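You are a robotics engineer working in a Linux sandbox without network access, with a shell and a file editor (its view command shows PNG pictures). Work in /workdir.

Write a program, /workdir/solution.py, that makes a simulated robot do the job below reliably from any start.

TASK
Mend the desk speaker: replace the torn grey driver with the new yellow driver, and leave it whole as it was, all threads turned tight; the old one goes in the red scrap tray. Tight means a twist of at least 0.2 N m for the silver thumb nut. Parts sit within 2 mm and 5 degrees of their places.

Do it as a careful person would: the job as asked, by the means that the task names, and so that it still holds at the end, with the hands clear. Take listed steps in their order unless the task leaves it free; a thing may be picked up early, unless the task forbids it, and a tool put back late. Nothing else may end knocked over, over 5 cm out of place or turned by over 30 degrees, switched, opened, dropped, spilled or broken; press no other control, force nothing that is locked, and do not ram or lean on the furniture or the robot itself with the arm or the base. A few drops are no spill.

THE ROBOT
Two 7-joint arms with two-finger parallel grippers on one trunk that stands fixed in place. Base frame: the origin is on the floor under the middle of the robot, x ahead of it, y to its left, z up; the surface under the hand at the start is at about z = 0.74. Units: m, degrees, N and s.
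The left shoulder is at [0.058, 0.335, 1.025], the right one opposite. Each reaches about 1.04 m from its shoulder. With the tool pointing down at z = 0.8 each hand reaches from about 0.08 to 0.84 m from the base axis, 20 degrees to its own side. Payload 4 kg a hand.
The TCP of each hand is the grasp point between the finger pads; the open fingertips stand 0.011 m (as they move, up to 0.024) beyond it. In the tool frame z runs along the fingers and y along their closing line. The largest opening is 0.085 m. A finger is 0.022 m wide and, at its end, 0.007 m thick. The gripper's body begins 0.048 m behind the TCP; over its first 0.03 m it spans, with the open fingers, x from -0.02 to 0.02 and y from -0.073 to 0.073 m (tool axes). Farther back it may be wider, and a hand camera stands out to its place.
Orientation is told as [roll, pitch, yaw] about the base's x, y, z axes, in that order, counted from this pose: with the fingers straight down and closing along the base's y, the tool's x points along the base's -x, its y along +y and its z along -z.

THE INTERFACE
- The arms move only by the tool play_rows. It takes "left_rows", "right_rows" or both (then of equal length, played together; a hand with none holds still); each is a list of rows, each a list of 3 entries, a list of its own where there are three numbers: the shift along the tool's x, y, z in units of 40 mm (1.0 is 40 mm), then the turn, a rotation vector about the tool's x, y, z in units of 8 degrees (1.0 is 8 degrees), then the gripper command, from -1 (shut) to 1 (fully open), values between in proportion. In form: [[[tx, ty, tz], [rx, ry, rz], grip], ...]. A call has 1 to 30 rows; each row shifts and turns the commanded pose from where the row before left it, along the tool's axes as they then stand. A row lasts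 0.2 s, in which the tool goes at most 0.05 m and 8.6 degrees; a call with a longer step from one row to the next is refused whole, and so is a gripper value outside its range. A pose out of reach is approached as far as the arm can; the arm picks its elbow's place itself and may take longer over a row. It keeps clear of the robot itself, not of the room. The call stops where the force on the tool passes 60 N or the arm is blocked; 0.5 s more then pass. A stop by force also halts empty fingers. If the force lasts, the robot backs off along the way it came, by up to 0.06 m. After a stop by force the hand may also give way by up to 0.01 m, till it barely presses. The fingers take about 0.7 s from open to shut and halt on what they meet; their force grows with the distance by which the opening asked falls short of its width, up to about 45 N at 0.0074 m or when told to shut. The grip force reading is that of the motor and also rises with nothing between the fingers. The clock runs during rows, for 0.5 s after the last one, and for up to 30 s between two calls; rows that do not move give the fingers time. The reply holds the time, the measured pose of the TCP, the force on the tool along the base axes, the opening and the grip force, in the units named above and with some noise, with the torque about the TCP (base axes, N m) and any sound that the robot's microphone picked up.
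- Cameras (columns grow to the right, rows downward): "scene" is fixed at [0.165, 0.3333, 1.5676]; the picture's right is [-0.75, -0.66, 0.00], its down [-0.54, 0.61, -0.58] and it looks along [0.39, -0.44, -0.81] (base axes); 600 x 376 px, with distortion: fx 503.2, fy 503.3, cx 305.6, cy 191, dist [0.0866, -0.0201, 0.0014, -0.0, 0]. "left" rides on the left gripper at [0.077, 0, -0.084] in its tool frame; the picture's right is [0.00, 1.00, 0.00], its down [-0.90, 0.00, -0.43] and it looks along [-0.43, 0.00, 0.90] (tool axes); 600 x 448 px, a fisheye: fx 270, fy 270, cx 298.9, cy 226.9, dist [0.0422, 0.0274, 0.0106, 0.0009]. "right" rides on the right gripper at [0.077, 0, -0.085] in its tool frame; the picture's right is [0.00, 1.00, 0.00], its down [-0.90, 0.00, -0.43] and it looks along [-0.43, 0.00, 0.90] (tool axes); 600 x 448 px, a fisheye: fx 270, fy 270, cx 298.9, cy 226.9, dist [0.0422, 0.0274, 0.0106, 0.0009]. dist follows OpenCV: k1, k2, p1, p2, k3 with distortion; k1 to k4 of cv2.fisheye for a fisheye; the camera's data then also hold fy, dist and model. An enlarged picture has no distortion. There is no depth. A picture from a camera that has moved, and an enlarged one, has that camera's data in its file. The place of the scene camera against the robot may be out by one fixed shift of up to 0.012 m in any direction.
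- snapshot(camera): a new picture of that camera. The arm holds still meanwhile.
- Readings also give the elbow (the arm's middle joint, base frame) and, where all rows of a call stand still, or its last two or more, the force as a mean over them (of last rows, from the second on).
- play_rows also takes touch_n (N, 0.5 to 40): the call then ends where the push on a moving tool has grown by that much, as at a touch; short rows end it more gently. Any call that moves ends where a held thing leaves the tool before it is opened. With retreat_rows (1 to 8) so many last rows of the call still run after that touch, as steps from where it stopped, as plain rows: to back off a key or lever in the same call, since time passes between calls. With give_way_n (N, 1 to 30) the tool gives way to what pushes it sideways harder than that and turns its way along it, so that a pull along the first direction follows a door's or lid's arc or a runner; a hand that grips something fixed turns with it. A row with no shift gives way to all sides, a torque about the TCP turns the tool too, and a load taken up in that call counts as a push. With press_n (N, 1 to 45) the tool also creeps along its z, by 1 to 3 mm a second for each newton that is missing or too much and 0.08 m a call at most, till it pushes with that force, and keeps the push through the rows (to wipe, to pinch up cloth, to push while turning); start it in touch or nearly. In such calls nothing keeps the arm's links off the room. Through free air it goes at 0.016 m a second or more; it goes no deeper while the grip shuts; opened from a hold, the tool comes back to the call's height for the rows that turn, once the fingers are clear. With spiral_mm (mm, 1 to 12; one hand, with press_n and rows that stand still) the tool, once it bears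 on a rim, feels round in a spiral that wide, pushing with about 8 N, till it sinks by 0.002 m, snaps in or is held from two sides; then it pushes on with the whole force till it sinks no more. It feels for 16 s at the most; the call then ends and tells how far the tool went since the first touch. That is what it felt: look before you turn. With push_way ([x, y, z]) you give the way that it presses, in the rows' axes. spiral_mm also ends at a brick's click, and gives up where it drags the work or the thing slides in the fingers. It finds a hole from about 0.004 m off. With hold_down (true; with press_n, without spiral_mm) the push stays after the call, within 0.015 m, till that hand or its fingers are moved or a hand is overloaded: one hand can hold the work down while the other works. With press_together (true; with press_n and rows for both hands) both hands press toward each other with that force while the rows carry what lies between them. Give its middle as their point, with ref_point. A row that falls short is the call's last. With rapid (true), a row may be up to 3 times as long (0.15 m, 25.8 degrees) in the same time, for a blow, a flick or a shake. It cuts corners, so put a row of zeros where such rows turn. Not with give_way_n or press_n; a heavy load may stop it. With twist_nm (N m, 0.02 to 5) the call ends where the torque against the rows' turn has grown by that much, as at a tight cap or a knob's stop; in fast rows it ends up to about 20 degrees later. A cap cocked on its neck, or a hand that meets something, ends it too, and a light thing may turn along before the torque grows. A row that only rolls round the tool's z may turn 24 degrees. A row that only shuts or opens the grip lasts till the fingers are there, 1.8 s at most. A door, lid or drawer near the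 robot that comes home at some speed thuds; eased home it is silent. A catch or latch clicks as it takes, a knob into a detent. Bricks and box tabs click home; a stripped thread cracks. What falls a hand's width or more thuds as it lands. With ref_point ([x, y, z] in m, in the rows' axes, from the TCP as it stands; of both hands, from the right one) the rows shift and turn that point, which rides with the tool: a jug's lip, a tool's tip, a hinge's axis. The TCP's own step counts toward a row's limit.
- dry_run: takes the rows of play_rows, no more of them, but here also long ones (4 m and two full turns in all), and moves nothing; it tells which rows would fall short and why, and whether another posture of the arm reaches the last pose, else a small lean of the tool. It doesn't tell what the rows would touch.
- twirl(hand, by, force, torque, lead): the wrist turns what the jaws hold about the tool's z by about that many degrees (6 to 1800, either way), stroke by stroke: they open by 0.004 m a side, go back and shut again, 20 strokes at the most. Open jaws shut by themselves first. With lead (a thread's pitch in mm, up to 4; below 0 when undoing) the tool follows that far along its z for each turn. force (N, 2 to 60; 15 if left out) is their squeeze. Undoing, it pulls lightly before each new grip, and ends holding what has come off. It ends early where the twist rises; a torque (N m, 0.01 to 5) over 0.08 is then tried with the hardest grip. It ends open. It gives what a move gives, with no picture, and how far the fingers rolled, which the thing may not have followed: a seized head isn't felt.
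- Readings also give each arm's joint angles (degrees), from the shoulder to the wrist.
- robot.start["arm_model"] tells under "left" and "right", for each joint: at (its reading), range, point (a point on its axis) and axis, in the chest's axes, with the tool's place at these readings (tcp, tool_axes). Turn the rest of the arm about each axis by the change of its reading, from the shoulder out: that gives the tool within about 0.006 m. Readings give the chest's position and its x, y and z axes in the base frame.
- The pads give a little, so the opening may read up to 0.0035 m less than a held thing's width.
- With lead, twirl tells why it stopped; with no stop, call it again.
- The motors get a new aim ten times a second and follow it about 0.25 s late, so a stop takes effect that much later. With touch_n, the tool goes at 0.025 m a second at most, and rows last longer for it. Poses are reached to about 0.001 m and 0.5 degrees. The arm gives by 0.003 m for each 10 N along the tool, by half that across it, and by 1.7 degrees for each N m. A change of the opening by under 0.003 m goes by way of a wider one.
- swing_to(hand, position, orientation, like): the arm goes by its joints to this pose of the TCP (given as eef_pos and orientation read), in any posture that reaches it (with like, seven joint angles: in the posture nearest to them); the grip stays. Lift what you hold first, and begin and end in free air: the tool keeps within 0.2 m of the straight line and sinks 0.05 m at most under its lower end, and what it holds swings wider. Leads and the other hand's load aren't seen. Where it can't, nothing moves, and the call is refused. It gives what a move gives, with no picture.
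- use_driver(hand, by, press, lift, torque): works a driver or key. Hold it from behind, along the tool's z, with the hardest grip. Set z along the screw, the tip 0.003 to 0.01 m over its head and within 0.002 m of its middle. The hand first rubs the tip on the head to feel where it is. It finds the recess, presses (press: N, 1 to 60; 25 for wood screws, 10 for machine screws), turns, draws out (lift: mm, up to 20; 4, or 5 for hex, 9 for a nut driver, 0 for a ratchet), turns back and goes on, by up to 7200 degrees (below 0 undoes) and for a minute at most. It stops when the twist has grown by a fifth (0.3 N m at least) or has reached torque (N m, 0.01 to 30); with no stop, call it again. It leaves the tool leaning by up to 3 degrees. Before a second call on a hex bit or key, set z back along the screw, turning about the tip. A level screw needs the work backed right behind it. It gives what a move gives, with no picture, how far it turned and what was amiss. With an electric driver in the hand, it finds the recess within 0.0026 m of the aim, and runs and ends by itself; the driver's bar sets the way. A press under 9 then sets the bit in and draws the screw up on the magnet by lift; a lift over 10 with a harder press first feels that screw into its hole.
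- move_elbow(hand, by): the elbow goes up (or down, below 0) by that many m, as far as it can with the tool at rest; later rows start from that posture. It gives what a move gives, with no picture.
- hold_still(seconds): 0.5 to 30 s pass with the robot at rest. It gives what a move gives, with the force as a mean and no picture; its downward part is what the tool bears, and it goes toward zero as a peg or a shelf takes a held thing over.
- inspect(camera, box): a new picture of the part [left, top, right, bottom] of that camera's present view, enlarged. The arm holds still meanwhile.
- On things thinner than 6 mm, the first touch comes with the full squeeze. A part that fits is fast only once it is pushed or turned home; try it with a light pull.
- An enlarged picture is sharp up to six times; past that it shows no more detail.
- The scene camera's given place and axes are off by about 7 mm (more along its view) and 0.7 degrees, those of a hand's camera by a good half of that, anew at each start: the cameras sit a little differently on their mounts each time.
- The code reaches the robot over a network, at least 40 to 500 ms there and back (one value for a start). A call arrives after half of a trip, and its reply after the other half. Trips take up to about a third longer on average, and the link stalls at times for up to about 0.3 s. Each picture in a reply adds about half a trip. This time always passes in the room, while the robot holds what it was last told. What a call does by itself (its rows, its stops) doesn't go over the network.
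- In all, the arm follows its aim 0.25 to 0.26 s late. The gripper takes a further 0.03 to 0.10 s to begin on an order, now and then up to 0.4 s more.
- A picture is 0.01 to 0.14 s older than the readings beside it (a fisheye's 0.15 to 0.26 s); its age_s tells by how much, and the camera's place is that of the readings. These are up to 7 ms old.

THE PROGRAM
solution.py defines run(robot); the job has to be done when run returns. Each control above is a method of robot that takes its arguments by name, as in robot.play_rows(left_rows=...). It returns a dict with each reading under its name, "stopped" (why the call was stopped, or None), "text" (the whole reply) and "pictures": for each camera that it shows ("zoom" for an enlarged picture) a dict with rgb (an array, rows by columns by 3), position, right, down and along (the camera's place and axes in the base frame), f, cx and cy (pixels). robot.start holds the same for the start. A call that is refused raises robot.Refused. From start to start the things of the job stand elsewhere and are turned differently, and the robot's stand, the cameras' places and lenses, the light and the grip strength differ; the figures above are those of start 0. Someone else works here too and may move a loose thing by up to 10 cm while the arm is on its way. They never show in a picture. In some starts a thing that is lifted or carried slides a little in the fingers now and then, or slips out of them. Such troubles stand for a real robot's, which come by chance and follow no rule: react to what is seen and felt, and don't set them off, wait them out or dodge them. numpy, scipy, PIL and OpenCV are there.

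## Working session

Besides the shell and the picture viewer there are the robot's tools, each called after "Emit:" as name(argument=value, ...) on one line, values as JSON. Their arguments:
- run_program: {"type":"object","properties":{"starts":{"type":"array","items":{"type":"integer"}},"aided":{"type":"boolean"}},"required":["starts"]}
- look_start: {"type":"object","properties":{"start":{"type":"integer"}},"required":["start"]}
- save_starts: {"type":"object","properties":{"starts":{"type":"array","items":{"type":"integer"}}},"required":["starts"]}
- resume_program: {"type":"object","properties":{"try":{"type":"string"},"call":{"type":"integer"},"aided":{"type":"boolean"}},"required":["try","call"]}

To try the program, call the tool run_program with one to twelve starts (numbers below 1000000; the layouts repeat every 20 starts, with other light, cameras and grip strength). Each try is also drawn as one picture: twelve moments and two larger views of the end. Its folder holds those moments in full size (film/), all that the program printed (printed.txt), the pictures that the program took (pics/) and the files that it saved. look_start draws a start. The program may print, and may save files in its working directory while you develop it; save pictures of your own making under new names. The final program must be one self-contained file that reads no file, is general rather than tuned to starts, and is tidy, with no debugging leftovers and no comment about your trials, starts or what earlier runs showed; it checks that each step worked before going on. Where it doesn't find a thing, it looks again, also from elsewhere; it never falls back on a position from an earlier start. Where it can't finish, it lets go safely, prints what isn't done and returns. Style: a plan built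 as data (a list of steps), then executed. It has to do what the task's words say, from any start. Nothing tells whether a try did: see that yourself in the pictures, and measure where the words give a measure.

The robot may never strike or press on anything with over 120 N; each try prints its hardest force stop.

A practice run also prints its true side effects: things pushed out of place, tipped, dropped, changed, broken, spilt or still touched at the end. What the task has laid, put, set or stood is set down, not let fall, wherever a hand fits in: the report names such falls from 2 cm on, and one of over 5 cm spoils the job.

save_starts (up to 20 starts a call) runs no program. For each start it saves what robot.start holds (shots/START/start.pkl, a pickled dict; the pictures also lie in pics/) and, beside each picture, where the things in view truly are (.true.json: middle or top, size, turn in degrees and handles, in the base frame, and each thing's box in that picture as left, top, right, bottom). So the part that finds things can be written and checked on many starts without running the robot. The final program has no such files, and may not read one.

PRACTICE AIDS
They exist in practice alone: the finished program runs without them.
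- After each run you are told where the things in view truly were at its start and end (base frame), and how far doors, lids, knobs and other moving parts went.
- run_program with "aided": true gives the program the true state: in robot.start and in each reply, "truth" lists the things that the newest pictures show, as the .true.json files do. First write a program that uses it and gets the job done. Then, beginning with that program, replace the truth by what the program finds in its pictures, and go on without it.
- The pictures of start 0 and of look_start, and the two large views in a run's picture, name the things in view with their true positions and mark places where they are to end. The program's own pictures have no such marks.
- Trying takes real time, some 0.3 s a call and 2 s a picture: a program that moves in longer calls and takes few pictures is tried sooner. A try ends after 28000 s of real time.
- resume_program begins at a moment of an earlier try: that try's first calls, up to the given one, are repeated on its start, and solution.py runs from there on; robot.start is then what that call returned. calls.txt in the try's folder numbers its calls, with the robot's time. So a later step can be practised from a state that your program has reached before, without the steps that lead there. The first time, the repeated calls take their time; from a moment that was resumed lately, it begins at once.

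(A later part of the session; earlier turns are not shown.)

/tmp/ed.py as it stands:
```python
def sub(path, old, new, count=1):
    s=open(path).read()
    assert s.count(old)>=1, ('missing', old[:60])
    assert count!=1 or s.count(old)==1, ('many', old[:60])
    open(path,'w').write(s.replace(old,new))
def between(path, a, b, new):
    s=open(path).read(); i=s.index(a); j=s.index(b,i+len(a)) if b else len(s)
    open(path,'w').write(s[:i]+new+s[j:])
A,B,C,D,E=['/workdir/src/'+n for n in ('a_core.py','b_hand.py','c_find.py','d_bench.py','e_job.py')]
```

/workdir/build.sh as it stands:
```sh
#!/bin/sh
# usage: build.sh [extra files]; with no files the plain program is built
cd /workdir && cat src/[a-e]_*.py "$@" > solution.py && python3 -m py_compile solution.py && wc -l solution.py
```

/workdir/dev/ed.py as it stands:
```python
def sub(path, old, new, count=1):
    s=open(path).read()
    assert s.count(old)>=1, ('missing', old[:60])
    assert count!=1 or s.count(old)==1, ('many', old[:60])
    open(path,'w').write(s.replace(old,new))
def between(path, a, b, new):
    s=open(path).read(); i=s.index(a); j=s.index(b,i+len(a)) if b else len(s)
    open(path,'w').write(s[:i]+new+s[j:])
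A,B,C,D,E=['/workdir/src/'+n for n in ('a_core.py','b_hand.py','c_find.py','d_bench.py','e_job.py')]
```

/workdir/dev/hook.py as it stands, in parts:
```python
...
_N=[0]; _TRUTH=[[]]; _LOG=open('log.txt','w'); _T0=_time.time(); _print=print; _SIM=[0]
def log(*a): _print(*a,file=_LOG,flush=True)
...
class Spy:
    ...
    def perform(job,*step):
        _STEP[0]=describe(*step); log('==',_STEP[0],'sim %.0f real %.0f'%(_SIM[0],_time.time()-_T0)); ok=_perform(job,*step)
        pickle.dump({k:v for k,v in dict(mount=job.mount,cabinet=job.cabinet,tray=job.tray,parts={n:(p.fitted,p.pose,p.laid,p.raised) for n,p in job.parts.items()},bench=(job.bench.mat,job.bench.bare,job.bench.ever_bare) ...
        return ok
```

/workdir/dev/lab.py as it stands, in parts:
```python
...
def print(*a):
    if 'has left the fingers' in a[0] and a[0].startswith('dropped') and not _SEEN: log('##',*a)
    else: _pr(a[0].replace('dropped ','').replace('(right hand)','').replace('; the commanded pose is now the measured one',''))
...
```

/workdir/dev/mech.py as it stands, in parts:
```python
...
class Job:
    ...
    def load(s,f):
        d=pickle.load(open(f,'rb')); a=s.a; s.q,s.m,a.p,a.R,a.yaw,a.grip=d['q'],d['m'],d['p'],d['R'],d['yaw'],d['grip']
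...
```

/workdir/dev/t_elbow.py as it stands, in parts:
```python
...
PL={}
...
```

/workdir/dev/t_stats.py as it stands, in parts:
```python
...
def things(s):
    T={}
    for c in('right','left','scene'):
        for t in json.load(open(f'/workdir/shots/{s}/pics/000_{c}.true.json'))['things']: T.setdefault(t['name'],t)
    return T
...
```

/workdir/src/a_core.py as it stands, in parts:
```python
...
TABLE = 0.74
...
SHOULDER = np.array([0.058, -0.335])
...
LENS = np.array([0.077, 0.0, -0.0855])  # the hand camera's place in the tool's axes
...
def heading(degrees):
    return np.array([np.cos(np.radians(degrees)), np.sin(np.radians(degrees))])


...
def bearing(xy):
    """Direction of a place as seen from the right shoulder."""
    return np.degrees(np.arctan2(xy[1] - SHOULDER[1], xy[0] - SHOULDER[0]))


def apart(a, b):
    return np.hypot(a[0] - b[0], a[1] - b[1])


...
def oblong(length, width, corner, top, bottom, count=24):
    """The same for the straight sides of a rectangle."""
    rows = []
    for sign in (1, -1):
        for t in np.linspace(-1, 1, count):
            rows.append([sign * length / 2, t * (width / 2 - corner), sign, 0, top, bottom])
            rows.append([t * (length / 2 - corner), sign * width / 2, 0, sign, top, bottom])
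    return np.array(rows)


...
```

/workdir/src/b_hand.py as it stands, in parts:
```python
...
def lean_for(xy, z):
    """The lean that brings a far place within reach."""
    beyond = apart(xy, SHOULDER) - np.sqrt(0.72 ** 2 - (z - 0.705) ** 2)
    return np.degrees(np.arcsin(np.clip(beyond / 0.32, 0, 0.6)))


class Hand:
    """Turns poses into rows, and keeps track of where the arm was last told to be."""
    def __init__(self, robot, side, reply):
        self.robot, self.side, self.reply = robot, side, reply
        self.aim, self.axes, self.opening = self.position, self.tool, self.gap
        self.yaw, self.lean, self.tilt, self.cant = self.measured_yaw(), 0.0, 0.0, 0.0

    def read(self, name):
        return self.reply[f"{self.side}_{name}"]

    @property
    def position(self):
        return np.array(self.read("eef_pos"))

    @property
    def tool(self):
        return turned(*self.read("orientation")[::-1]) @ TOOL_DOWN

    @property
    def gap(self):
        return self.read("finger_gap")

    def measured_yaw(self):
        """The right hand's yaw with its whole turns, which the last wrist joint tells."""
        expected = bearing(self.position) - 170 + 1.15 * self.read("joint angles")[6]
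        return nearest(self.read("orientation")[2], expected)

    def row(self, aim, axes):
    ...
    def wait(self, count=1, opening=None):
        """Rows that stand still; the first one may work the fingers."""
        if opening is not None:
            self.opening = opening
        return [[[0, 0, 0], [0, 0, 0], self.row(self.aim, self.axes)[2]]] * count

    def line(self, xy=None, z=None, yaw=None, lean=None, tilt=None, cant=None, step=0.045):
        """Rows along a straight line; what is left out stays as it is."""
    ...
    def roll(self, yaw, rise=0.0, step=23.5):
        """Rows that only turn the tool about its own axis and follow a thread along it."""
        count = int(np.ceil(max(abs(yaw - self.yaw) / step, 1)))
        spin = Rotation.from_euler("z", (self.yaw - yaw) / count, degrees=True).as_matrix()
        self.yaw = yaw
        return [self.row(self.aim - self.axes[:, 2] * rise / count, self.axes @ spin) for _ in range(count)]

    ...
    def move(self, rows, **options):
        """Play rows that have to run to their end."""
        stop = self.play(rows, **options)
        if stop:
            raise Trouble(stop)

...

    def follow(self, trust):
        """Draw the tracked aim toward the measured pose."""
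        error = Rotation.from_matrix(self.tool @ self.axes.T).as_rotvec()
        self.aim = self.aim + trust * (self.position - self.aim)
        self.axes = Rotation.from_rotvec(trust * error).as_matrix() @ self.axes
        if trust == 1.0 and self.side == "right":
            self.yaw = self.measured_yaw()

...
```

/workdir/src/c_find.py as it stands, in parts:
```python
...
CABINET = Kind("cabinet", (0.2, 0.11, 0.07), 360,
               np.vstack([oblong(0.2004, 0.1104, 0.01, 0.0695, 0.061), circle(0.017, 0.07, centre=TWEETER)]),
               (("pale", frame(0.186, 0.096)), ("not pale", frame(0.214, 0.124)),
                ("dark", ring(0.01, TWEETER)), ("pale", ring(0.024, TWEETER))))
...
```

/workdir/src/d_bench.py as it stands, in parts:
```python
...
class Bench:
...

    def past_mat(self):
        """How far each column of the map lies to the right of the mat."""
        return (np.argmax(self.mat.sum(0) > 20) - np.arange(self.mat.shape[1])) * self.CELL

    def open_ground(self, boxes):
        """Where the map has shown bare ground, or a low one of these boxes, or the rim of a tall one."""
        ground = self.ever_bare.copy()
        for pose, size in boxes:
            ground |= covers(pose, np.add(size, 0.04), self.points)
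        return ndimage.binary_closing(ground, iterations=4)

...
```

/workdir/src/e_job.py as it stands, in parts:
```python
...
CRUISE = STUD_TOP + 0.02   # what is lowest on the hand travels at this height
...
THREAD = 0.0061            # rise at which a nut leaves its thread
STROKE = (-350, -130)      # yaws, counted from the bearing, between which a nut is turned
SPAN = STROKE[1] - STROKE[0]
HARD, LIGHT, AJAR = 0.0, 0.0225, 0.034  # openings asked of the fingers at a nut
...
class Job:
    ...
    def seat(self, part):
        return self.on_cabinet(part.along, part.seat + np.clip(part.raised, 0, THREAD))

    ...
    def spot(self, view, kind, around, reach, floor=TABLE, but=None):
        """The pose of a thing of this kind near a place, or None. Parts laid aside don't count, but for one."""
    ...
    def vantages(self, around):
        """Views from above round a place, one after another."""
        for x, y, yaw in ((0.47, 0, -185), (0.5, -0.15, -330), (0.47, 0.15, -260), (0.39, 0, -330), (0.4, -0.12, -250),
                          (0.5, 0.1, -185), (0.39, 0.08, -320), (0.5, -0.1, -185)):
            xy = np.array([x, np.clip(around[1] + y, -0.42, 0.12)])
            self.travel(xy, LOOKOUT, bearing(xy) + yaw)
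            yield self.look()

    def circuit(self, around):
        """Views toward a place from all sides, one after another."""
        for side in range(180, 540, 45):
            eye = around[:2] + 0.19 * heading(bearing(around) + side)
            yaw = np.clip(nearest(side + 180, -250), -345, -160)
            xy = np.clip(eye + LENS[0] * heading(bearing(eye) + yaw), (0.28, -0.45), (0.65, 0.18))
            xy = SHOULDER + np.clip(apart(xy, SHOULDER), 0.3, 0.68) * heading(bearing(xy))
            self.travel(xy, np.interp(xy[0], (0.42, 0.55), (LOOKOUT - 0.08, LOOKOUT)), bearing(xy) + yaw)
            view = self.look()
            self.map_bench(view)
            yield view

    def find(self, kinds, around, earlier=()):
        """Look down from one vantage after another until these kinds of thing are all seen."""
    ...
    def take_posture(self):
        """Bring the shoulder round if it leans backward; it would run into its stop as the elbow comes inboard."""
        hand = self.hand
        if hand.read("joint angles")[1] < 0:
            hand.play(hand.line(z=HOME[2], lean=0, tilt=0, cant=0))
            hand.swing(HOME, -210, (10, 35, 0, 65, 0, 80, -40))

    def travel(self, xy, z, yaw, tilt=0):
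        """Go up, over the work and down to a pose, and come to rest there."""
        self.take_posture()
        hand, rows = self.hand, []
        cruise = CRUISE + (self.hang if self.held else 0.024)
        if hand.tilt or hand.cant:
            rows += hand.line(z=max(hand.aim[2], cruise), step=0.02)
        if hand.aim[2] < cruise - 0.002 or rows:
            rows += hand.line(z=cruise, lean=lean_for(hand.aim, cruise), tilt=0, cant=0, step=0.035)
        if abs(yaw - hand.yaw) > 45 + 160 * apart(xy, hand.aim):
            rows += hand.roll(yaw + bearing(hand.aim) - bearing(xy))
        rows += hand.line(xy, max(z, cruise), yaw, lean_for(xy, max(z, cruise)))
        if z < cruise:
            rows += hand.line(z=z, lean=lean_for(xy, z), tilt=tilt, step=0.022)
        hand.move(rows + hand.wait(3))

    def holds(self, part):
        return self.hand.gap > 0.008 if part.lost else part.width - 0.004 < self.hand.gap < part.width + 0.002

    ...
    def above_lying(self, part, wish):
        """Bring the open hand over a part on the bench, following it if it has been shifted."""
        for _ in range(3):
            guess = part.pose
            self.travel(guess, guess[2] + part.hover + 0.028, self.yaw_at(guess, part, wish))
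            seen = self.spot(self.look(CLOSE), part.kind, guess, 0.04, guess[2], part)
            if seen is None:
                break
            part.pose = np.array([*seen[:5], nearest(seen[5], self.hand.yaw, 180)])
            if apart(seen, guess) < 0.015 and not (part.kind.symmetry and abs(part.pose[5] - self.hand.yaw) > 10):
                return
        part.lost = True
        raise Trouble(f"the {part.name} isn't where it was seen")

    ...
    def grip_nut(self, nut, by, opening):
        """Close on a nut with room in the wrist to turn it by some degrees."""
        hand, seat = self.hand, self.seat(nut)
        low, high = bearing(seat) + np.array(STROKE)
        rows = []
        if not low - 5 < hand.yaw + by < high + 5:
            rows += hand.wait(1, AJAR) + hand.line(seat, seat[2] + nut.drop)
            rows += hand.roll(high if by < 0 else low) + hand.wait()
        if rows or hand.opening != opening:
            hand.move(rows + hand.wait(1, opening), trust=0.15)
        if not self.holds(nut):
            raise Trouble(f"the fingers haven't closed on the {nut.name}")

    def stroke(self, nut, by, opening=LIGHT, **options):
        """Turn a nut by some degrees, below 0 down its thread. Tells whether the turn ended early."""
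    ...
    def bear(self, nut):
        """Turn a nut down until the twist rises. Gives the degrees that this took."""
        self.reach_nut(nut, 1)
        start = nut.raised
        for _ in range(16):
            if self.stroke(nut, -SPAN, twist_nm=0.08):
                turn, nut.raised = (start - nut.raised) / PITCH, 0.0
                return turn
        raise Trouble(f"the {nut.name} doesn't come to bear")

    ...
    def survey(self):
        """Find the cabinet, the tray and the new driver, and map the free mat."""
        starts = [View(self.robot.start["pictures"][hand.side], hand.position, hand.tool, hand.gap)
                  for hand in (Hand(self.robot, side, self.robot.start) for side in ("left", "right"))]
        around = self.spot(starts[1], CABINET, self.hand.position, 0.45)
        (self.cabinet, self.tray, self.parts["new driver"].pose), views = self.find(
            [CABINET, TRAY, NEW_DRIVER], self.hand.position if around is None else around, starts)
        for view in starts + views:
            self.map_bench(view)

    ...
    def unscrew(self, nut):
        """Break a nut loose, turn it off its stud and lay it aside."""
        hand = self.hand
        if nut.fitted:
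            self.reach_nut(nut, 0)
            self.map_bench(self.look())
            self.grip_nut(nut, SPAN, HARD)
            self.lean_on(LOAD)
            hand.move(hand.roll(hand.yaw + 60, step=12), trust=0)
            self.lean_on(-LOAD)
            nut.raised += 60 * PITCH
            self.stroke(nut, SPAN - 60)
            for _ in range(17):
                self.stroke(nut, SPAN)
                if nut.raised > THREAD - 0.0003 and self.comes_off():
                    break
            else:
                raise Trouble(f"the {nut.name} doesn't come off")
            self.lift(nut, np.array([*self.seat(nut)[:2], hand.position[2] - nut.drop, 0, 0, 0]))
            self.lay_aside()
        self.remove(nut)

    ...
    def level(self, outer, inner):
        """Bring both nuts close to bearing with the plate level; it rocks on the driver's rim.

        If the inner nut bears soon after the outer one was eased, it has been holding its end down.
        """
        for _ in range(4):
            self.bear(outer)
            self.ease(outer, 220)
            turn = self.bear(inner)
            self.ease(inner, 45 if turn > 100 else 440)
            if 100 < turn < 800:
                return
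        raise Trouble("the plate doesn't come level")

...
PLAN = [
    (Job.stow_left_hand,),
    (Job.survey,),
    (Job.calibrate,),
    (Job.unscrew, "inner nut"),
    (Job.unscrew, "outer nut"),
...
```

```bash
cd /workdir/dev && sed -e 's/ e \[.*g 0/ g 0/' ../runs/050_start245/log.txt | grep -v "view\|fit\|search" | sed -n '/== start nut inner/,/== level/p' | cut -c1-190; echo; sed -e 's/ e \[.*g 0/ g 0/' ../runs/050_start247/log.txt | grep -v "view\|fit\|search" | grep -B3 -A3 "STOP.*block" | cut -c1-190
```

```text
== start nut inner nut sim 537 real 610
247 travel      540.9 [ 0.3978 -0.3793  0.8052] y-242 g 0.0388 0.0 J [-12, 28, -5, 125, 4, 27, -58] el [0.26, -0.38, 1.4]  
249 lower_over  542.3 [ 0.3998 -0.3805  0.7829] y-242 g 0.0388 0.1 J [-12, 32, -4, 125, 5, 23, -58] el [0.28, -0.38, 1.38]  
250 lower_over  543.8 [ 0.3994 -0.3806  0.7654] y-242 g 0.0388 0.1 J [-11, 35, -3, 126, 5, 19, -59] el [0.3, -0.38, 1.37]  
251 lift        545.0 [ 0.3993 -0.3806  0.7656] y-242 g 0.025 50.3 J [-11, 35, -3, 126, 5, 19, -59] el [0.29, -0.38, 1.37]  
252 travel      549.5 [ 0.3987 -0.2396  0.888 ] y-114 g 0.025 50.8 J [-30, 34, -65, 116, 38, 55, 10] el [0.26, -0.46, 1.38]  
254 insert      551.1 [ 0.3971 -0.2408  0.8796] y-114 g 0.025 50.8 J [-30, 35, -64, 117, 40, 53, 10] el [0.26, -0.46, 1.37]  
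255 insert      552.8 [ 0.3971 -0.2404  0.8711] y-114 g 0.025 51.1 J [-29, 35, -62, 118, 41, 52, 8] el [0.26, -0.45, 1.37] STOP  the force on the tool changed by as much as was asked; the  
256 grip_nut    554.2 [ 0.397  -0.2404  0.8711] y-114 g 0.025 13.7 J [-29, 35, -63, 118, 41, 51, 8] el [0.26, -0.45, 1.37]  
257 stroke      559.0 [ 0.3968 -0.2409  0.8699] y-275 g 0.025 12.4 J [4, 21, -14, 120, 8, 40, -118] el [0.21, -0.33, 1.42]  
258 grip_nut    563.4 [ 0.3971 -0.2406  0.8707] y-114 g 0.0263 12.6 J [-34, 50, -82, 118, 56, 67, -7] el [0.32, -0.52, 1.3]  
259 stroke      568.2 [ 0.397  -0.24    0.8686] y-274 g 0.0253 10.5 J [-11, 25, -34, 119, 20, 42, -130] el [0.23, -0.37, 1.41]  
260 grip_nut    572.7 [ 0.397  -0.2402  0.8719] y-114 g 0.026 13.5 J [-35, 59, -91, 118, 62, 78, -14] el [0.35, -0.55, 1.24]  
261 stroke      577.5 [ 0.3969 -0.2407  0.8688] y-274 g 0.0254 10.2 J [-21, 29, -48, 118, 30, 45, -140] el [0.24, -0.41, 1.4]  
262 comes_off   578.6 [ 0.3969 -0.2407  0.8689] y-274 g 0.0254 47.6 J [-21, 29, -48, 118, 30, 45, -140] el [0.24, -0.41, 1.4]  
263 comes_off   580.1 [ 0.3969 -0.2407  0.8689] y-274 g 0.0254 47.0 J [-20, 29, -48, 118, 30, 46, -140] el [0.24, -0.4, 1.4]  
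264 comes_off   581.5 [ 0.397  -0.2422  0.8694] y-274 g 0.0254 47.0 J [-20, 28, -48, 118, 30, 46, -140] el [0.24, -0.41, 1.4]  
265 comes_off   582.4 [ 0.3974 -0.2424  0.8689] y-274 g 0.0254 47.4 J [-20, 29, -48, 118, 30, 46, -140] el [0.24, -0.41, 1.39]  
== run down inner nut sim 582 real 691
266 grip_nut    585.9 [ 0.3965 -0.2416  0.8715] y-137 g 0.0341 0.0 J [-35, 59, -91, 118, 61, 77, -37] el [0.35, -0.54, 1.25] STOP  the arm was blocked; the commanded pose is now the measured
## run down inner nut: stopped in row 9 (right hand): the arm was blocked; the commanded pose is now the measured one
267 free_hand   586.9 [ 0.3966 -0.2419  0.8716] y-137 g 0.0468 0.0 J [-35, 59, -91, 118, 61, 77, -37] el [0.35, -0.54, 1.25]  
268 travel      589.4 [ 0.4702 -0.2208  1.0403] y-169 g 0.0468 0.1 J [-31, 45, -91, 86, 45, 93, -47] el [0.31, -0.49, 1.33]  
270 travel      592.4 [ 0.3975 -0.2381  0.9016] y-115 g 0.0391 0.0 J [-35, 60, -98, 116, 61, 84, -16] el [0.35, -0.55, 1.24]  
272 lower_over  593.6 [ 0.3985 -0.2401  0.893 ] y-115 g 0.0391 0.0 J [-35, 61, -97, 116, 62, 84, -16] el [0.36, -0.54, 1.24]  
273 lower_over  595.1 [ 0.3982 -0.2289  0.8929] y-114 g 0.0391 0.0 J [-32, 60, -96, 116, 62, 83, -17] el [0.36, -0.53, 1.24] STOP  the arm was blocked (upper arm on something outside); the c
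## run down inner nut: the fingers met something over the inner nut
274 free_hand   596.2 [ 0.3982 -0.229   0.8929] y-114 g 0.0522 0.0 J [-32, 60, -96, 116, 62, 83, -17] el [0.36, -0.53, 1.24]  
275 travel      599.0 [ 0.4692 -0.223   1.0415] y-170 g 0.0522 0.1 J [-31, 44, -90, 87, 44, 92, -46] el [0.3, -0.49, 1.33]  
277 travel      602.1 [ 0.3958 -0.2387  0.8992] y-115 g 0.0389 0.1 J [-35, 60, -97, 116, 61, 83, -15] el [0.35, -0.55, 1.24]  
279 lower_over  603.2 [ 0.3966 -0.239   0.8928] y-115 g 0.0389 0.0 J [-35, 60, -96, 116, 61, 83, -15] el [0.35, -0.55, 1.24]  
280 lower_over  605.2 [ 0.398  -0.2277  0.8895] y-114 g 0.0389 0.1 J [-32, 60, -95, 116, 62, 82, -17] el [0.36, -0.53, 1.24] STOP  the arm was blocked (upper arm on something outside); the c
## run down inner nut: the fingers met something over the inner nut
281 free_hand   606.3 [ 0.398  -0.2278  0.8896] y-114 g 0.0521 0.1 J [-32, 60, -95, 116, 62, 82, -17] el [0.36, -0.53, 1.24]  
282 travel      609.2 [ 0.4691 -0.2219  1.0413] y-170 g 0.0521 0.0 J [-31, 44, -90, 86, 44, 92, -46] el [0.3, -0.49, 1.33]  
284 travel      612.2 [ 0.3966 -0.239   0.8996] y-115 g 0.0387 0.0 J [-35, 59, -96, 116, 60, 83, -15] el [0.35, -0.55, 1.25]  
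286 lower_over  613.3 [ 0.3964 -0.2396  0.8917] y-115 g 0.0387 0.0 J [-35, 60, -95, 117, 61, 82, -15] el [0.35, -0.55, 1.24]  
287 lower_over  615.7 [ 0.3983 -0.2405  0.8783] y-114 g 0.0387 0.1 J [-34, 56, -90, 118, 60, 76, -13] el [0.34, -0.54, 1.26] STOP  the arm was blocked; the commanded pose is now the measured
## run down inner nut: the fingers met something over the inner nut
288 free_hand   616.8 [ 0.3983 -0.2405  0.8783] y-114 g 0.052 0.1 J [-34, 56, -90, 118, 60, 76, -13] el [0.34, -0.54, 1.26]  
289 travel      619.6 [ 0.4703 -0.2225  1.0393] y-170 g 0.052 0.1 J [-31, 40, -84, 87, 40, 88, -42] el [0.28, -0.47, 1.35]  
291 travel      622.7 [ 0.3967 -0.2419  0.8969] y-115 g 0.0388 0.1 J [-36, 55, -92, 116, 57, 78, -11] el [0.33, -0.54, 1.27]  
293 lower_over  623.8 [ 0.3969 -0.2411  0.8891] y-115 g 0.0388 0.1 J [-36, 56, -91, 116, 58, 76, -12] el [0.33, -0.54, 1.27]  
294 lower_over  625.3 [ 0.3975 -0.2439  0.8714] y-115 g 0.0388 0.1 J [-36, 57, -89, 118, 61, 74, -13] el [0.34, -0.54, 1.26]  
295 grip_nut    626.4 [ 0.3968 -0.2438  0.8702] y-115 g 0.0256 14.4 J [-35, 57, -89, 118, 60, 74, -13] el [0.34, -0.54, 1.26]  
296 stroke      629.7 [ 0.3967 -0.2436  0.8686] y-335 g 0.0252 11.5 J [64, 36, 74, 122, -44, 55, -121] el [0.18, -0.1, 1.36]  
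297 grip_nut    634.7 [ 0.3969 -0.2424  0.8695] y-115 g 0.0262 12.8 J [-34, 46, -77, 118, 53, 62, -4] el [0.3, -0.51, 1.32]  
298 stroke      638.8 [ 0.3973 -0.2424  0.868 ] y-335 g 0.0254 10.1 J [68, 47, 86, 121, -53, 66, -111] el [0.19, -0.05, 1.31]  
299 grip_nut    644.4 [ 0.398  -0.243   0.8699] y-115 g 0.0259 13.3 J [-34, 46, -77, 118, 52, 62, -4] el [0.3, -0.51, 1.32]  
300 stroke      647.7 [ 0.3967 -0.2424  0.8673] y-335 g 0.0255 10.3 J [68, 47, 86, 122, -53, 67, -110] el [0.19, -0.04, 1.31]  
301 grip_nut    652.6 [ 0.3966 -0.2419  0.8672] y-115 g 0.0256 12.2 J [-34, 46, -77, 118, 53, 62, -4] el [0.3, -0.5, 1.32]  
302 stroke      655.9 [ 0.3974 -0.2422  0.8669] y-335 g 0.0251 9.9 J [68, 48, 87, 122, -54, 67, -110] el [0.19, -0.04, 1.3]  
303 grip_nut    660.8 [ 0.3973 -0.243   0.8679] y-115 g 0.0262 13.6 J [-34, 46, -77, 118, 53, 62, -4] el [0.3, -0.51, 1.32]  
304 stroke      664.1 [ 0.3971 -0.243   0.8664] y-335 g 0.0254 10.1 J [68, 48, 86, 122, -53, 67, -110] el [0.19, -0.05, 1.3]  
305 grip_nut    669.0 [ 0.3972 -0.2423  0.8658] y-115 g 0.0255 11.6 J [-34, 47, -77, 118, 53, 62, -4] el [0.31, -0.51, 1.32]  
306 stroke      672.3 [ 0.398  -0.2425  0.8646] y-335 g 0.0253 9.9 J [68, 48, 86, 122, -54, 67, -110] el [0.19, -0.04, 1.3]  
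307 grip_nut    677.2 [ 0.3982 -0.2429  0.8652] y-115 g 0.0257 12.4 J [-34, 47, -77, 118, 53, 62, -4] el [0.3, -0.51, 1.32]  
308 stroke      680.5 [ 0.3975 -0.2431  0.8642] y-335 g 0.0253 10.3 J [68, 48, 86, 122, -54, 67, -110] el [0.19, -0.04, 1.3]  
309 run_down    681.6 [ 0.3975 -0.243   0.8638] y-335 g 0.0344 0.1 J [67, 48, 86, 122, -54, 67, -110] el [0.19, -0.04, 1.3]  
== start nut outer nut sim 682 real 823
310 travel      686.5 [0.2916 0.0495 0.8037] y-241 g 0.0397 0.1 J [92, 47, 53, 106, -47, 52, -77] el [0.06, -0.02, 1.31]  
312 lower_over  687.8 [0.2906 0.0474 0.7833] y-241 g 0.0397 0.0 J [91, 49, 52, 108, -50, 50, -75] el [0.06, -0.01, 1.3]  
313 lower_over  689.3 [0.2911 0.0493 0.7643] y-241 g 0.0397 0.0 J [90, 51, 50, 108, -52, 48, -73] el [0.07, -0.0, 1.29]  
314 lift        690.6 [0.291  0.0495 0.7645] y-241 g 0.0263 50.9 J [90, 50, 50, 108, -53, 48, -73] el [0.06, -0.0, 1.29]  
315 travel      696.2 [ 0.3515 -0.1606  0.8869] y-99 g 0.0263 50.4 J [1, 22, -37, 119, 18, 45, 32] el [0.21, -0.33, 1.42]  
317 insert      697.8 [ 0.3532 -0.1604  0.8795] y-99 g 0.0263 51.1 J [2, 22, -36, 120, 19, 43, 31] el [0.22, -0.33, 1.42]  
318 insert      699.5 [ 0.353  -0.1605  0.8698] y-99 g 0.0256 50.5 J [2, 23, -36, 121, 20, 42, 30] el [0.22, -0.33, 1.41] STOP  the force on the tool changed by as much as was asked; the  
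319 grip_nut    700.9 [ 0.353  -0.1605  0.8697] y-99 g 0.0256 13.5 J [2, 24, -36, 121, 20, 42, 30] el [0.22, -0.33, 1.41]  
320 stroke      705.7 [ 0.3529 -0.1602  0.8692] y-259 g 0.0256 13.3 J [36, 19, 7, 122, -4, 39, -105] el [0.18, -0.25, 1.42]  
321 grip_nut    710.0 [ 0.353  -0.1604  0.8707] y-99 g 0.0252 8.6 J [-20, 48, -80, 120, 54, 64, -7] el [0.35, -0.44, 1.31]  
322 stroke      714.9 [ 0.3533 -0.16    0.8691] y-260 g 0.0252 8.2 J [5, 23, -33, 120, 19, 41, -129] el [0.22, -0.32, 1.41]  
323 grip_nut    719.4 [ 0.3532 -0.1608  0.8706] y-99 g 0.0258 13.1 J [-20, 52, -85, 119, 57, 69, -10] el [0.36, -0.46, 1.29]  
324 stroke      724.2 [ 0.3533 -0.1603  0.8683] y-259 g 0.0254 9.9 J [0, 25, -39, 120, 23, 42, -133] el [0.23, -0.34, 1.41]  
325 comes_off   725.2 [ 0.3533 -0.1603  0.8684] y-259 g 0.0249 47.6 J [0, 25, -39, 120, 23, 42, -133] el [0.23, -0.34, 1.41]  
326 comes_off   726.7 [ 0.3533 -0.1603  0.8684] y-259 g 0.0249 47.1 J [0, 25, -38, 120, 23, 42, -133] el [0.23, -0.34, 1.41]  
327 comes_off   728.2 [ 0.3528 -0.1616  0.8698] y-259 g 0.0249 47.7 J [0, 24, -39, 120, 22, 43, -133] el [0.23, -0.34, 1.41]  
328 comes_off   729.1 [ 0.3527 -0.1606  0.8686] y-259 g 0.0249 48.2 J [1, 25, -38, 120, 23, 43, -133] el [0.23, -0.33, 1.41]  
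== level outer nut and inner nut sim 729 real 909

215 lower_over  494.4 [ 0.48   -0.2789  0.7827] y-277 g 0.0386 0.0 J [30, 41, 35, 111, -37, 39, -70] el [0.31, -0.19, 1.33]  
216 lower_over  496.0 [ 0.4785 -0.2781  0.7656] y-277 g 0.0386 0.1 J [29, 43, 33, 112, -38, 37, -68] el [0.32, -0.19, 1.33]  
217 lift        497.3 [ 0.4789 -0.2783  0.7657] y-277 g 0.0255 38.9 J [30, 43, 33, 112, -38, 37, -68] el [0.31, -0.19, 1.33]  
218 travel      501.5 [ 0.4793 -0.2776  0.8981] y-156 g 0.0255 38.8 J [-24, 33, -46, 103, 29, 56, -10] el [0.26, -0.42, 1.38] STOP  the arm was blocked (upper arm on something outside); the 
## start nut inner nut: stopped in row 11 (right hand): the arm was blocked (upper arm on something outside); the commanded pose is now the measured one
219 travel      504.0 [ 0.4696 -0.0906  1.0397] y-154 g 0.0255 38.5 J [2, 31, -49, 77, 23, 82, -24] el [0.27, -0.33, 1.39]  
221 travel      508.6 [0.3199 0.1007 0.7762] y-160 g 0.0255 38.9 J [38, 51, -35, 93, 36, 48, -68] el [0.32, -0.13, 1.29]  
```

```bash
cd /workdir/dev && python3 - <<'EOF'
from t_elbow import *
for s in range(20):
    d=pickle.load(open('/workdir/shots/%d/start.pkl'%s,'rb')); T=things(s)
    lim=-0.42-(0.465-PL[s]); c=[t['centre'] for n,t in T.items() if 'cabinet' in n]
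    print(s,'lim %.2f'%lim,np.round(d['right_eef_pos'],2),np.round(d['right_joint angles']),'el',np.round(d['right_elbow'],2),'margin %.2f'%(d['right_elbow'][1]-lim),'cab',c and np.round(c[0][:2],2), 'L el',np.round(d['left_elbow'],2))
EOF
grep -rn "move_elbow" --include=*.py . ../bak | head; cat lab.py | head -60; cat exp048.py
```

```text
0 lim -0.47 [ 0.5  -0.22  1.05] [-20.  29. -57.  80.  24.  83. 144.] el [ 0.24 -0.41  1.4 ] margin 0.06 cab [ 0.51 -0.05] L el [0.27 0.44 1.37]
1 lim -0.57 [ 0.49 -0.39  1.03] [  34.   28.   65.   89.  -26.   80. -147.] el [ 0.24 -0.22  1.39] margin 0.35 cab [ 0.44 -0.15] L el [0.36 0.33 1.31]
2 lim -0.47 [ 0.45 -0.11  1.11] [ 10.  20. -29.  73.  10.  89. 142.] el [ 0.2  -0.31  1.42] margin 0.16 cab [ 0.45 -0.02] L el [0.21 0.44 1.4 ]
3 lim -0.52 [ 0.46 -0.29  1.03] [-43.  39. -86.  92.  39.  86. 135.] el [ 0.24 -0.51  1.35] margin 0.01 cab [ 0.49 -0.17] L el [0.3  0.29 1.37]
4 lim -0.47 [ 0.45 -0.11  1.09] [ 12.  20. -26.  76.   9.  85. 143.] el [ 0.2  -0.31  1.42] margin 0.16 cab [ 0.44 -0.02] L el [0.25 0.4  1.39]
5 lim -0.52 [ 0.46 -0.39  1.07] [  35.   18.   60.   88.  -16.   83. -154.] el [ 0.18 -0.26  1.42] margin 0.26 cab [ 0.39 -0.22] L el [0.29 0.2  1.35]
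6 lim -0.62 [ 0.47 -0.42  1.04] [  31.   22.   62.   91.  -20.   78. -147.] el [ 0.2  -0.25  1.41] margin 0.37 cab [ 0.45 -0.24] L el [0.18 0.23 1.41]
7 lim -0.42 [ 0.41 -0.22  1.11] [-36.  20. -75.  86.  19.  89. 141.] el [ 0.16 -0.42  1.42] margin 0.00 cab [ 0.41 -0.09] L el [0.21 0.31 1.42]
8 lim -0.42 [ 0.4  -0.37  1.11] [  20.    3.   30.   93.   -2.   84. -170.] el [ 0.09 -0.33  1.45] margin 0.09 cab [ 0.43 -0.16] L el [0.22 0.27 1.41]
9 lim -0.57 [ 0.47 -0.41  1.03] [  33.   25.   67.   91.  -23.   79. -144.] el [ 0.22 -0.24  1.4 ] margin 0.33 cab [ 0.39 -0.18] L el [0.29 0.2  1.36]
10 lim -0.62 [ 0.46 -0.6   1.04] [ -14.   25.   31.   77.  -13.   81. -135.] el [ 0.24 -0.38  1.4 ] margin 0.24 cab [ 0.5  -0.31] L el [0.22 0.14 1.36]
11 lim -0.57 [ 0.48 -0.26  1.06] [-32.  30. -69.  84.  28.  85. 144.] el [ 0.23 -0.45  1.39] margin 0.12 cab [ 0.39 -0.13] L el [0.22 0.28 1.41]
12 lim -0.67 [ 0.42 -0.35  1.11] [116. -36.  76.  90.  35.  98. 143.] el [ 0.17 -0.54  1.37] margin 0.13 cab [ 0.39 -0.19] L el [0.23 0.28 1.41]
13 lim -0.57 [ 0.52 -0.35  1.02] [  37.   32.   66.   85.  -30.   82. -150.] el [ 0.25 -0.19  1.38] margin 0.38 cab [ 0.44 -0.15] L el [0.21 0.28 1.42]
14 lim -0.67 [ 0.43 -0.65  1.02] [ -31.   26.   16.   77.   -7.   78. -134.] el [ 0.22 -0.43  1.4 ] margin 0.24 cab [ 0.4  -0.35] L el [0.21 0.24 1.41]
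15 lim -0.57 [ 0.52 -0.54  1.02] [   0.   32.   43.   75.  -22.   81. -138.] el [ 0.29 -0.34  1.38] margin 0.23 cab [ 0.47 -0.22] L el [0.2  0.26 1.42]
16 lim -0.52 [ 0.4  -0.23  1.11] [-42.  26. -89.  88.  26.  92. 134.] el [ 0.19 -0.46  1.41] margin 0.06 cab [ 0.51 -0.11] L el [0.24 0.37 1.4 ]
17 lim -0.52 [ 0.44 -0.32  1.07] [122. -36.  84.  94.  35.  90. 141.] el [ 0.2  -0.53  1.37] margin -0.01 cab [ 0.49 -0.2 ] L el [0.29 0.24 1.37]
18 lim -0.62 [ 0.49 -0.56  1.05] [  -4.   28.   42.   75.  -18.   84. -136.] el [ 0.26 -0.35  1.39] margin 0.27 cab [ 0.38 -0.21] L el [0.2  0.27 1.42]
19 lim -0.52 [ 0.52 -0.15  1.03] [ -1.  31. -38.  75.  19.  80. 144.] el [ 0.28 -0.34  1.39] margin 0.18 cab [ 0.43 -0.02] L el [0.29 0.45 1.36]


def fling(job,part,rng):
    h=job.hand; seat=job.seat(part)
    job.travel(seat,CRUISE+part.drop,job.crosswise())
    while True:
        way=heading(rng.uniform(0,360)); end=seat[:2]+0.17*way
        if .3<end[0]<.58 and apart(end,SHOULDER)>.3: break
    yaw=np.clip(h.yaw+rng.uniform(-70,70),bearing(end)-340,bearing(end)-170)
    rows=h.line(end,yaw=yaw,step=rng.uniform(.02,.04))
    k=int(rng.uniform(0,.5)*len(rows)); h.opening=part.width+0.02; g=h.wait()[0][2]
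    rows=[[r[0],r[1],r[2] if i<k else g] for i,r in enumerate(rows)][:k+4]
    h.play(rows,tag='fling'); h.follow(1.0); h.play(h.wait(1,0)+h.wait(6),tag='fling')
def by_wall(job,part,rng):
    h=job.hand
    while True:
        side=rng.choice([-1,1]); xy=job.on_cabinet(rng.uniform(-.06,.04),0)[:2]+side*(0.055+rng.uniform(.3,.65)*part.width)*heading(job.cabinet[5]+90)
        if .3<xy[0]<.58 and apart(xy,SHOULDER)>.3: break
    job.travel(xy,CRUISE+part.drop,job.crosswise()+rng.uniform(-12,12))
    h.play(h.wait(1,part.width+.02)+h.wait(3),tag='fling'); h.play(h.wait(1,0)+h.wait(4),tag='fling')
def on_mat(job,part,rng):
    h=job.hand; ok=job.bench.bare&job.bench.mat
    free=job.bench.points[ok&(ndimage.distance_transform_edt(ok)>8)][:,:2]; d=np.linalg.norm(free-SHOULDER,axis=1)
    free=free[(d<.6)&(d>.34)&(free[:,0]<.5)&(free[:,0]>.34)&(np.linalg.norm(free-job.cabinet[:2],axis=1)<.27)]
    xy=free[rng.integers(len(free))]; d=heading(rng.uniform(0,360))*0.008
    job.travel(xy-d,CRUISE+part.drop,bearing(xy)-270)
    h.move(h.line(tilt=rng.choice([-20,0,0,20]))); h.opening=part.width+0.02
    h.play(h.line(xy+d,step=0.008)+h.wait(2)); h.play(h.wait(1,0)+h.wait(8))
def rel(job,t):
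    if not t: return None
    c=np.array(t['centre']); l=(c[:2]-job.cabinet[:2])@turned(job.cabinet[5])[:2,:2]
    return '(%.0f,%.0f,%.0f t%d y%.0f)'%(l[0]*1e3,l[1]*1e3,(c[2]-TABLE)*1e3,t['tilt'],nearest(t['yaw']-job.cabinet[5],0,180))
def lab(job,name,drops,rng):
    part=job.parts[name]
    for drop in drops:
        state=[0]
        def dropped(job,part):
            if not state[0]: job.fetch(part); state[0]=1; drop(job,part,rng); job.check_held()
        t=_SIM[0]; ok=perform(job,dropped,name)
        job.hand.opening=max(job.hand.opening,.02); job.travel(job.hand.aim,CRUISE+.05,job.hand.yaw); job.look()
        tr=true_of(_NAMES[part.kind.name],job.seat(part) if part.pose is None else part.pose)
        _print('LAB',name,'ok' if ok else 'FAILED','%.0fs'%(_SIM[0]-t),' '.join(_SEEN),'=> tilt',tr and tr['tilt'],'off %.0f'%(1e3*apart(tr['centre'],part.pose)) if tr else ''); _SEEN.clear()
        if not ok: raise SystemExit
_pr=print
def print(*a):
    if 'has left the fingers' in a[0] and a[0].startswith('dropped') and not _SEEN: log('##',*a)
    else: _pr(a[0].replace('dropped ','').replace('(right hand)','').replace('; the commanded pose is now the measured one',''))
_SEEN=[]; _hunt=Job.hunt
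def _hunt2(s,part):
    n=_N[0]
    try: p=_hunt(s,part)
    except Trouble: _SEEN.append('| %d unseen %s'%(n,rel(s,true_of(_NAMES[part.kind.name],part.pose)))); raise
    t=true_of(_NAMES[part.kind.name],p)
    _SEEN.append('| %d %s p%d e%.0f'%(n,rel(s,t),p[4],1e3*apart(p,t['centre']) if t else -1)); log('      FOUND',p,t and (t['centre'],t['tilt']),'calls',_N[0]-n)
    pickle.dump(dict(pose=p,name=part.name,cabinet=s.cabinet,tray=s.tray,parts={k:(p.fitted,p.pose,p.laid,p.lost) for k,p in s.parts.items()},bench=(s.bench.mat,s.bench.bare,s.bench.ever_bare),first=n),open('h_%03d.pkl'%_N[0],'wb'))
    return p
Job.hunt=_hunt2
_way=Job.best_way
def _way2(s,ways):
    w,room=_way(s,ways); _SEEN.append('%s r%.0f'%(w and '%s%d/%d>%d'%('' if w.width else 'D',w.tilt,w.cant,w.leaving),room*1e3)); log('      WAY',w,room); return w,room


def run(robot):
    job=Job(robot); h=job.hand; R=job.robot
    for step in PLAN[:3]: perform(job,*step)
    A,B=job.parts['inner nut'],job.parts['outer nut']
    def tr(nut):
        R.snapshot(camera='right'); t=true_of('silver thumb',job.seat(nut)); c=true_of('cabinet')
        return t['yaw']-c['yaw']
    def reach(nut,end):
        job.reach_nut(nut,end); job.grip_nut(nut,SPAN if end==0 else -SPAN,HARD); job.lean_on(LOAD)
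    def breakaway(nut):
        reach(nut,0); y0=tr(nut); out=[]
        for k in range(14):
            h.move(h.roll(h.yaw+2)+h.wait(2),trust=0); t=h.read('wrist_torque')[2]; y=nearest(tr(nut)-y0,0); out.append('%.2f%s'%(-t,'/%d'%y if y else ''))
            if abs(y)>=5: break
        _print(nut.name,'at %.0f'%y0,'grip',h.read('grasp_force'),' '.join(out))
        h.move(h.roll(h.yaw+50,step=12),trust=0); job.lean_on(-LOAD); nut.raised+=60*PITCH; job.ease(nut,400)
    for rnd in range(3):
        for nut in ((A,B) if rnd==2 else (B,A)): breakaway(nut)
        if rnd==2: break
        for step in PLAN[18:21]: perform(job,*step)
    job.withdraw()
```

```bash
cd /workdir && cp -r src bak/src_050 && cd dev && cat > p051.py <<'EOF'
from ed import *
sub(B,'''    def measured_yaw(self):''','''    @property
    def elbow(self):
        return np.array(self.read("elbow"))

    def measured_yaw(self):''')
sub(B,'''    def follow(self, trust):''','''    def raise_elbow(self):
        self.reply = self.robot.move_elbow(hand=self.side, by=0.25)

    def follow(self, trust):''')
between(D,'''    def past_mat(self):''','''    def open_ground(''','''    @property
    def edge(self):
        """The y at which the mat ends on the right; until that has been seen, the shoulder's."""
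        return self.points[0, np.argmax(self.mat.sum(0) > 20), 1] if self.mat.any() else SHOULDER[1]

    def past_mat(self):
        """How far each column of the map lies to the right of the mat."""
        return self.edge - self.points[0, :, 1]

''')
sub(E,'''STROKE = (-350, -130)      # yaws''','''ELBOW_UP = -230            # past this yaw, counted from the bearing, the elbow swings out as the hand turns
ELBOW_SWING = 0.0025       # by this much for each degree
STROKE = (-350, -190)      # yaws''')
sub(E,'''np.clip(around[1] + y, -0.42, 0.12)''','''np.clip(around[1] + y, max(self.bench.edge, -0.42), 0.12)''')
sub(E,'''            xy = np.clip(eye + LENS[0] * heading(bearing(eye) + yaw), (0.28, -0.45), (0.65, 0.18))
''','''            xy = eye + LENS[0] * heading(bearing(eye) + yaw)
            xy = np.clip(xy, (0.28, max(self.bench.edge, -0.45)), (0.65, 0.18))
''')
between(E,'''    def travel(self, xy, z, yaw, tilt=0):''','''    def holds(''','''    def turn_out(self, yaw):
        """Roll the hand on to a yaw bit by bit, and raise the elbow whenever this has swung it past the mat."""
        hand = self.hand
        while hand.yaw < yaw - 1:
            room = hand.elbow[1] - self.bench.edge + 0.05
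            hand.move(hand.roll(min(yaw, hand.yaw + max(room / ELBOW_SWING, 15))), trust=0)
            outboard = (hand.elbow[:2] - SHOULDER) @ heading(bearing(hand.aim) - 90)
            if hand.elbow[1] < self.bench.edge and outboard > 0.02:
                hand.raise_elbow()

    def travel(self, xy, z, yaw, tilt=0):
        """Go up, over the work and down to a pose, and come to rest there. Turning outward is left to the last."""
        self.take_posture()
        hand, rows, far = self.hand, [], apart(xy, self.hand.aim)
        cruise = CRUISE + (self.hang if self.held else 0.024)
        first = min(yaw, max(bearing(xy) + ELBOW_UP, hand.yaw if far < 0.05 else -np.inf))
        if hand.tilt or hand.cant:
            rows += hand.line(z=max(hand.aim[2], cruise), step=0.02)
        if hand.aim[2] < cruise - 0.002 or rows:
            rows += hand.line(z=cruise, lean=lean_for(hand.aim, cruise), tilt=0, cant=0, step=0.035)
        if abs(first - hand.yaw) > 45 + 160 * far:
            rows += hand.roll(first + bearing(hand.aim) - bearing(xy))
        rows += hand.line(xy, max(z, cruise), first, lean_for(xy, max(z, cruise)))
        if yaw > first + 5:
            hand.move(rows, trust=0)
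            self.turn_out(yaw)
            rows = []
        rows += hand.line(z=z, yaw=yaw, lean=lean_for(xy, z), tilt=tilt, step=0.022)
        hand.move(rows + hand.wait(3))

''')
between(E,'''        rows = []
        if not low - 5''','''        if not self.holds(nut):''','''        if not low - 5 < hand.yaw + by < high + 5:
            rows = hand.wait(1, AJAR) + hand.line(seat, seat[2] + nut.drop)
            hand.move(rows + (hand.roll(low) if by > 0 else []), trust=0)
            self.turn_out(high if by < 0 else low)
        if hand.opening != opening:
            hand.move(hand.wait(1, opening), trust=0.15)
''')
sub(E,'''        for _ in range(16):
            if self.stroke(nut, -SPAN''','''        for _ in range(22):
            if self.stroke(nut, -SPAN''')
sub(E,'''for _ in range(17):''','''for _ in range(24):''')
sub(E,'''            for _ in range(3):
                self.stroke(nut, -160, press_n=3)''','''            for _ in range(4):
                self.stroke(nut, -120, press_n=3)''')
sub(E,'''        around = self.spot(starts[1], CABINET, self.hand.position, 0.45)
''','''        around = self.spot(starts[1], CABINET, starts[1].tcp, 0.45)
''')
sub(E,'''self.hand.position if around is None else around, starts)''','''starts[1].tcp if around is None else around, starts)''')
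EOF
python3 p051.py && cat >> hook.py <<'EOF'
_raise=Hand.raise_elbow
def _raise2(s):
    p,a,t=s.position,s.tool,s.reply['time']; _raise(s); l=s.reply
    log('%3d %-10s %6.1f'%(_N[0],'ELBOW',l['time']),s.position,'y%.0f'%s.yaw,'e',np.round((s.position-p)*1e3,1),np.round(Rotation.from_matrix(s.tool@a.T).as_rotvec(degrees=True),1),'F',s.read('ft_force'),'T',s.read('wrist_torque')[2],'g',s.gap,s.read('grasp_force'),'J',np.round(s.read('joint angles')).astype(int).tolist(),'el',np.round(s.read('elbow'),2).tolist(),l['stopped'] or '',l['text'][l['text'].find('chest axes'):].split('\n')[1:][:2])
Hand.raise_elbow=_raise2
EOF
cat > exp051.py <<'EOF'


def run(robot):
    job=Job(robot); h=job.hand
    for step in PLAN[:3]: perform(job,*step)
    edge=job.bench.edge; _print('edge',edge)
    h.raise_elbow(); h.raise_elbow()
    for xy in ((0.45,edge+0.03),(0.38,edge+0.03),(0.55,edge+0.03)):
        for rel in (-190,-130):
            job.travel(job.cabinet[:2],CRUISE+.05,bearing(job.cabinet)-330)
            job.travel(np.array(xy),CRUISE+.03,bearing(xy)+rel)
    h.raise_elbow()
    for v in job.circuit(np.array([0.45,edge+0.05,TABLE])): pass
    for v in job.vantages(np.array([0.45,edge+0.05,TABLE])): pass
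EOF
cd .. && ./build.sh dev/hook.py dev/exp051.py
```

```text
1860 solution.py
```

```bash
cd /workdir/dev && cat > p051b.py <<'EOF'
from ed import *
sub(E,'''    def turn_out(self, yaw):
        """Roll the hand on to a yaw bit by bit, and raise the elbow whenever this has swung it past the mat."""
        hand = self.hand
        while hand.yaw < yaw - 1:''','''    def turn_to(self, yaw):
        """Roll the hand to a yaw; outward bit by bit, raising the elbow whenever it has swung out past the mat."""
        hand = self.hand
        while abs(yaw - hand.yaw) > 1:''')
sub(E,'''            self.turn_out(yaw)
''','''            self.turn_to(yaw)
''')
sub(E,'''            rows = hand.wait(1, AJAR) + hand.line(seat, seat[2] + nut.drop)
            hand.move(rows + (hand.roll(low) if by > 0 else []), trust=0)
            self.turn_out(high if by < 0 else low)
''','''            hand.move(hand.wait(1, AJAR) + hand.line(seat, seat[2] + nut.drop), trust=0)
            self.turn_to(high if by < 0 else low)
''')
EOF
python3 p051b.py && cd .. && ./build.sh dev/hook.py dev/exp051.py
```

```text
1859 solution.py
```

Emit:
run_program(starts=[7,17])

```text
start 7: the program ran to its end; ended at 205 s after 118 calls; force stops 0; side effects: none; picture: runs/051_start7/film.png
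truly, at the start (base frame, m): wooden speaker cabinet middle [0.409, -0.09, 0.796], turned -100.0 degrees; new yellow driver middle [0.48, -0.182, 0.758], turned -77.0 degrees; black clamp plate middle [0.413, -0.066, 0.82], turned -100.0 degrees; silver grille middle [0.413, -0.066, 0.826], turned -100.0 degrees; red rubber washer middle [0.422, -0.02, 0.835], turned -100.0 degrees; red rubber washer middle [0.405, -0.113, 0.835], turned -100.0 degrees; silver thumb nut middle [0.422, -0.02, 0.847], turned -100.0 degrees; silver thumb nut middle [0.405, -0.113, 0.847], turned -100.0 degrees; torn grey driver middle [0.413, -0.066, 0.8], turned -100.0 degrees; scrap top [0.431, 0.127, 0.744], turned 103.0 degrees; red scrap tray middle [0.431, 0.127, 0.755], turned 103.0 degrees; desk speaker leaflet middle [0.686, -0.084, 0.873], turned -101.0 degrees
truly, at the end (base frame, m): wooden speaker cabinet middle [0.409, -0.09, 0.796], turned -100.0 degrees; new yellow driver middle [0.48, -0.182, 0.758], turned -77.0 degrees; black clamp plate middle [0.413, -0.066, 0.82], turned -100.0 degrees; silver grille middle [0.413, -0.066, 0.826], turned -100.0 degrees; red rubber washer middle [0.422, -0.02, 0.835], turned -100.0 degrees; red rubber washer middle [0.405, -0.113, 0.835], turned -100.0 degrees; silver thumb nut middle [0.422, -0.02, 0.847], turned -100.0 degrees; silver thumb nut middle [0.405, -0.113, 0.847], turned -100.0 degrees; torn grey driver middle [0.413, -0.066, 0.8], turned -100.0 degrees; scrap top [0.431, 0.127, 0.744], turned 103.0 degrees; red silicone pad middle [0.375, 0.455, 0.744], turned 0.0 degrees; desk speaker leaflet middle [0.686, -0.084, 0.873], turned -101.0 degrees; black thumb nut middle [0.332, 0.589, 0.747], turned -90.0 degrees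; yellow buffer middle [0.392, 0.6, 0.746], turned -90.0 degrees; press plate middle [0.545, 0.465, 0.757], turned -90.0 degrees; black thumb nut middle [0.332, 0.651, 0.747], turned -90.0 degrees
edge -0.3099999999999995

start 17: the program ran to its end; ended at 210 s after 111 calls; force stops 0; side effects: none; picture: runs/051_start17/film.png
truly, at the start (base frame, m): wooden speaker cabinet middle [0.493, -0.196, 0.796], turned -128.0 degrees; new yellow driver middle [0.52, -0.348, 0.758], turned -110.0 degrees; black clamp plate middle [0.508, -0.177, 0.82], turned -128.0 degrees; silver grille middle [0.508, -0.177, 0.826], turned -128.0 degrees; red rubber washer middle [0.537, -0.141, 0.835], turned -128.0 degrees; red rubber washer middle [0.478, -0.214, 0.835], turned -128.0 degrees; silver thumb nut middle [0.537, -0.141, 0.847], turned -128.0 degrees; silver thumb nut middle [0.478, -0.214, 0.847], turned -128.0 degrees; torn grey driver middle [0.508, -0.177, 0.8], turned -128.0 degrees; scrap top [0.517, 0.079, 0.744], turned -58.0 degrees; desk speaker leaflet middle [0.732, 0.004, 0.873], turned -90.0 degrees; red scrap tray middle [0.517, 0.079, 0.755], turned -58.0 degrees; press plate middle [0.545, 0.365, 0.757], turned -90.0 degrees
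truly, at the end (base frame, m): wooden speaker cabinet middle [0.493, -0.196, 0.796], turned -128.0 degrees; new yellow driver middle [0.52, -0.348, 0.758], turned -110.0 degrees; black clamp plate middle [0.508, -0.177, 0.82], turned -128.0 degrees; silver grille middle [0.508, -0.177, 0.826], turned -128.0 degrees; red rubber washer middle [0.537, -0.141, 0.835], turned -128.0 degrees; red rubber washer middle [0.478, -0.214, 0.835], turned -128.0 degrees; silver thumb nut middle [0.537, -0.141, 0.847], turned -128.0 degrees; silver thumb nut middle [0.478, -0.214, 0.847], turned -128.0 degrees; torn grey driver middle [0.508, -0.177, 0.8], turned -128.0 degrees; scrap top [0.517, 0.079, 0.744], turned -58.0 degrees; black thumb nut middle [0.332, 0.489, 0.747], turned -90.0 degrees; red silicone pad middle [0.375, 0.355, 0.744], turned 0.0 degrees; yellow buffer middle [0.392, 0.5, 0.746], turned -90.0 degrees; black thumb nut middle [0.332, 0.551, 0.747], turned -90.0 degrees; yellow buffer middle [0.392, 0.555, 0.746], turned -90.0 degrees; press plate middle [0.545, 0.365, 0.757], turned -90.0 degrees
edge -0.4049999999999996
```

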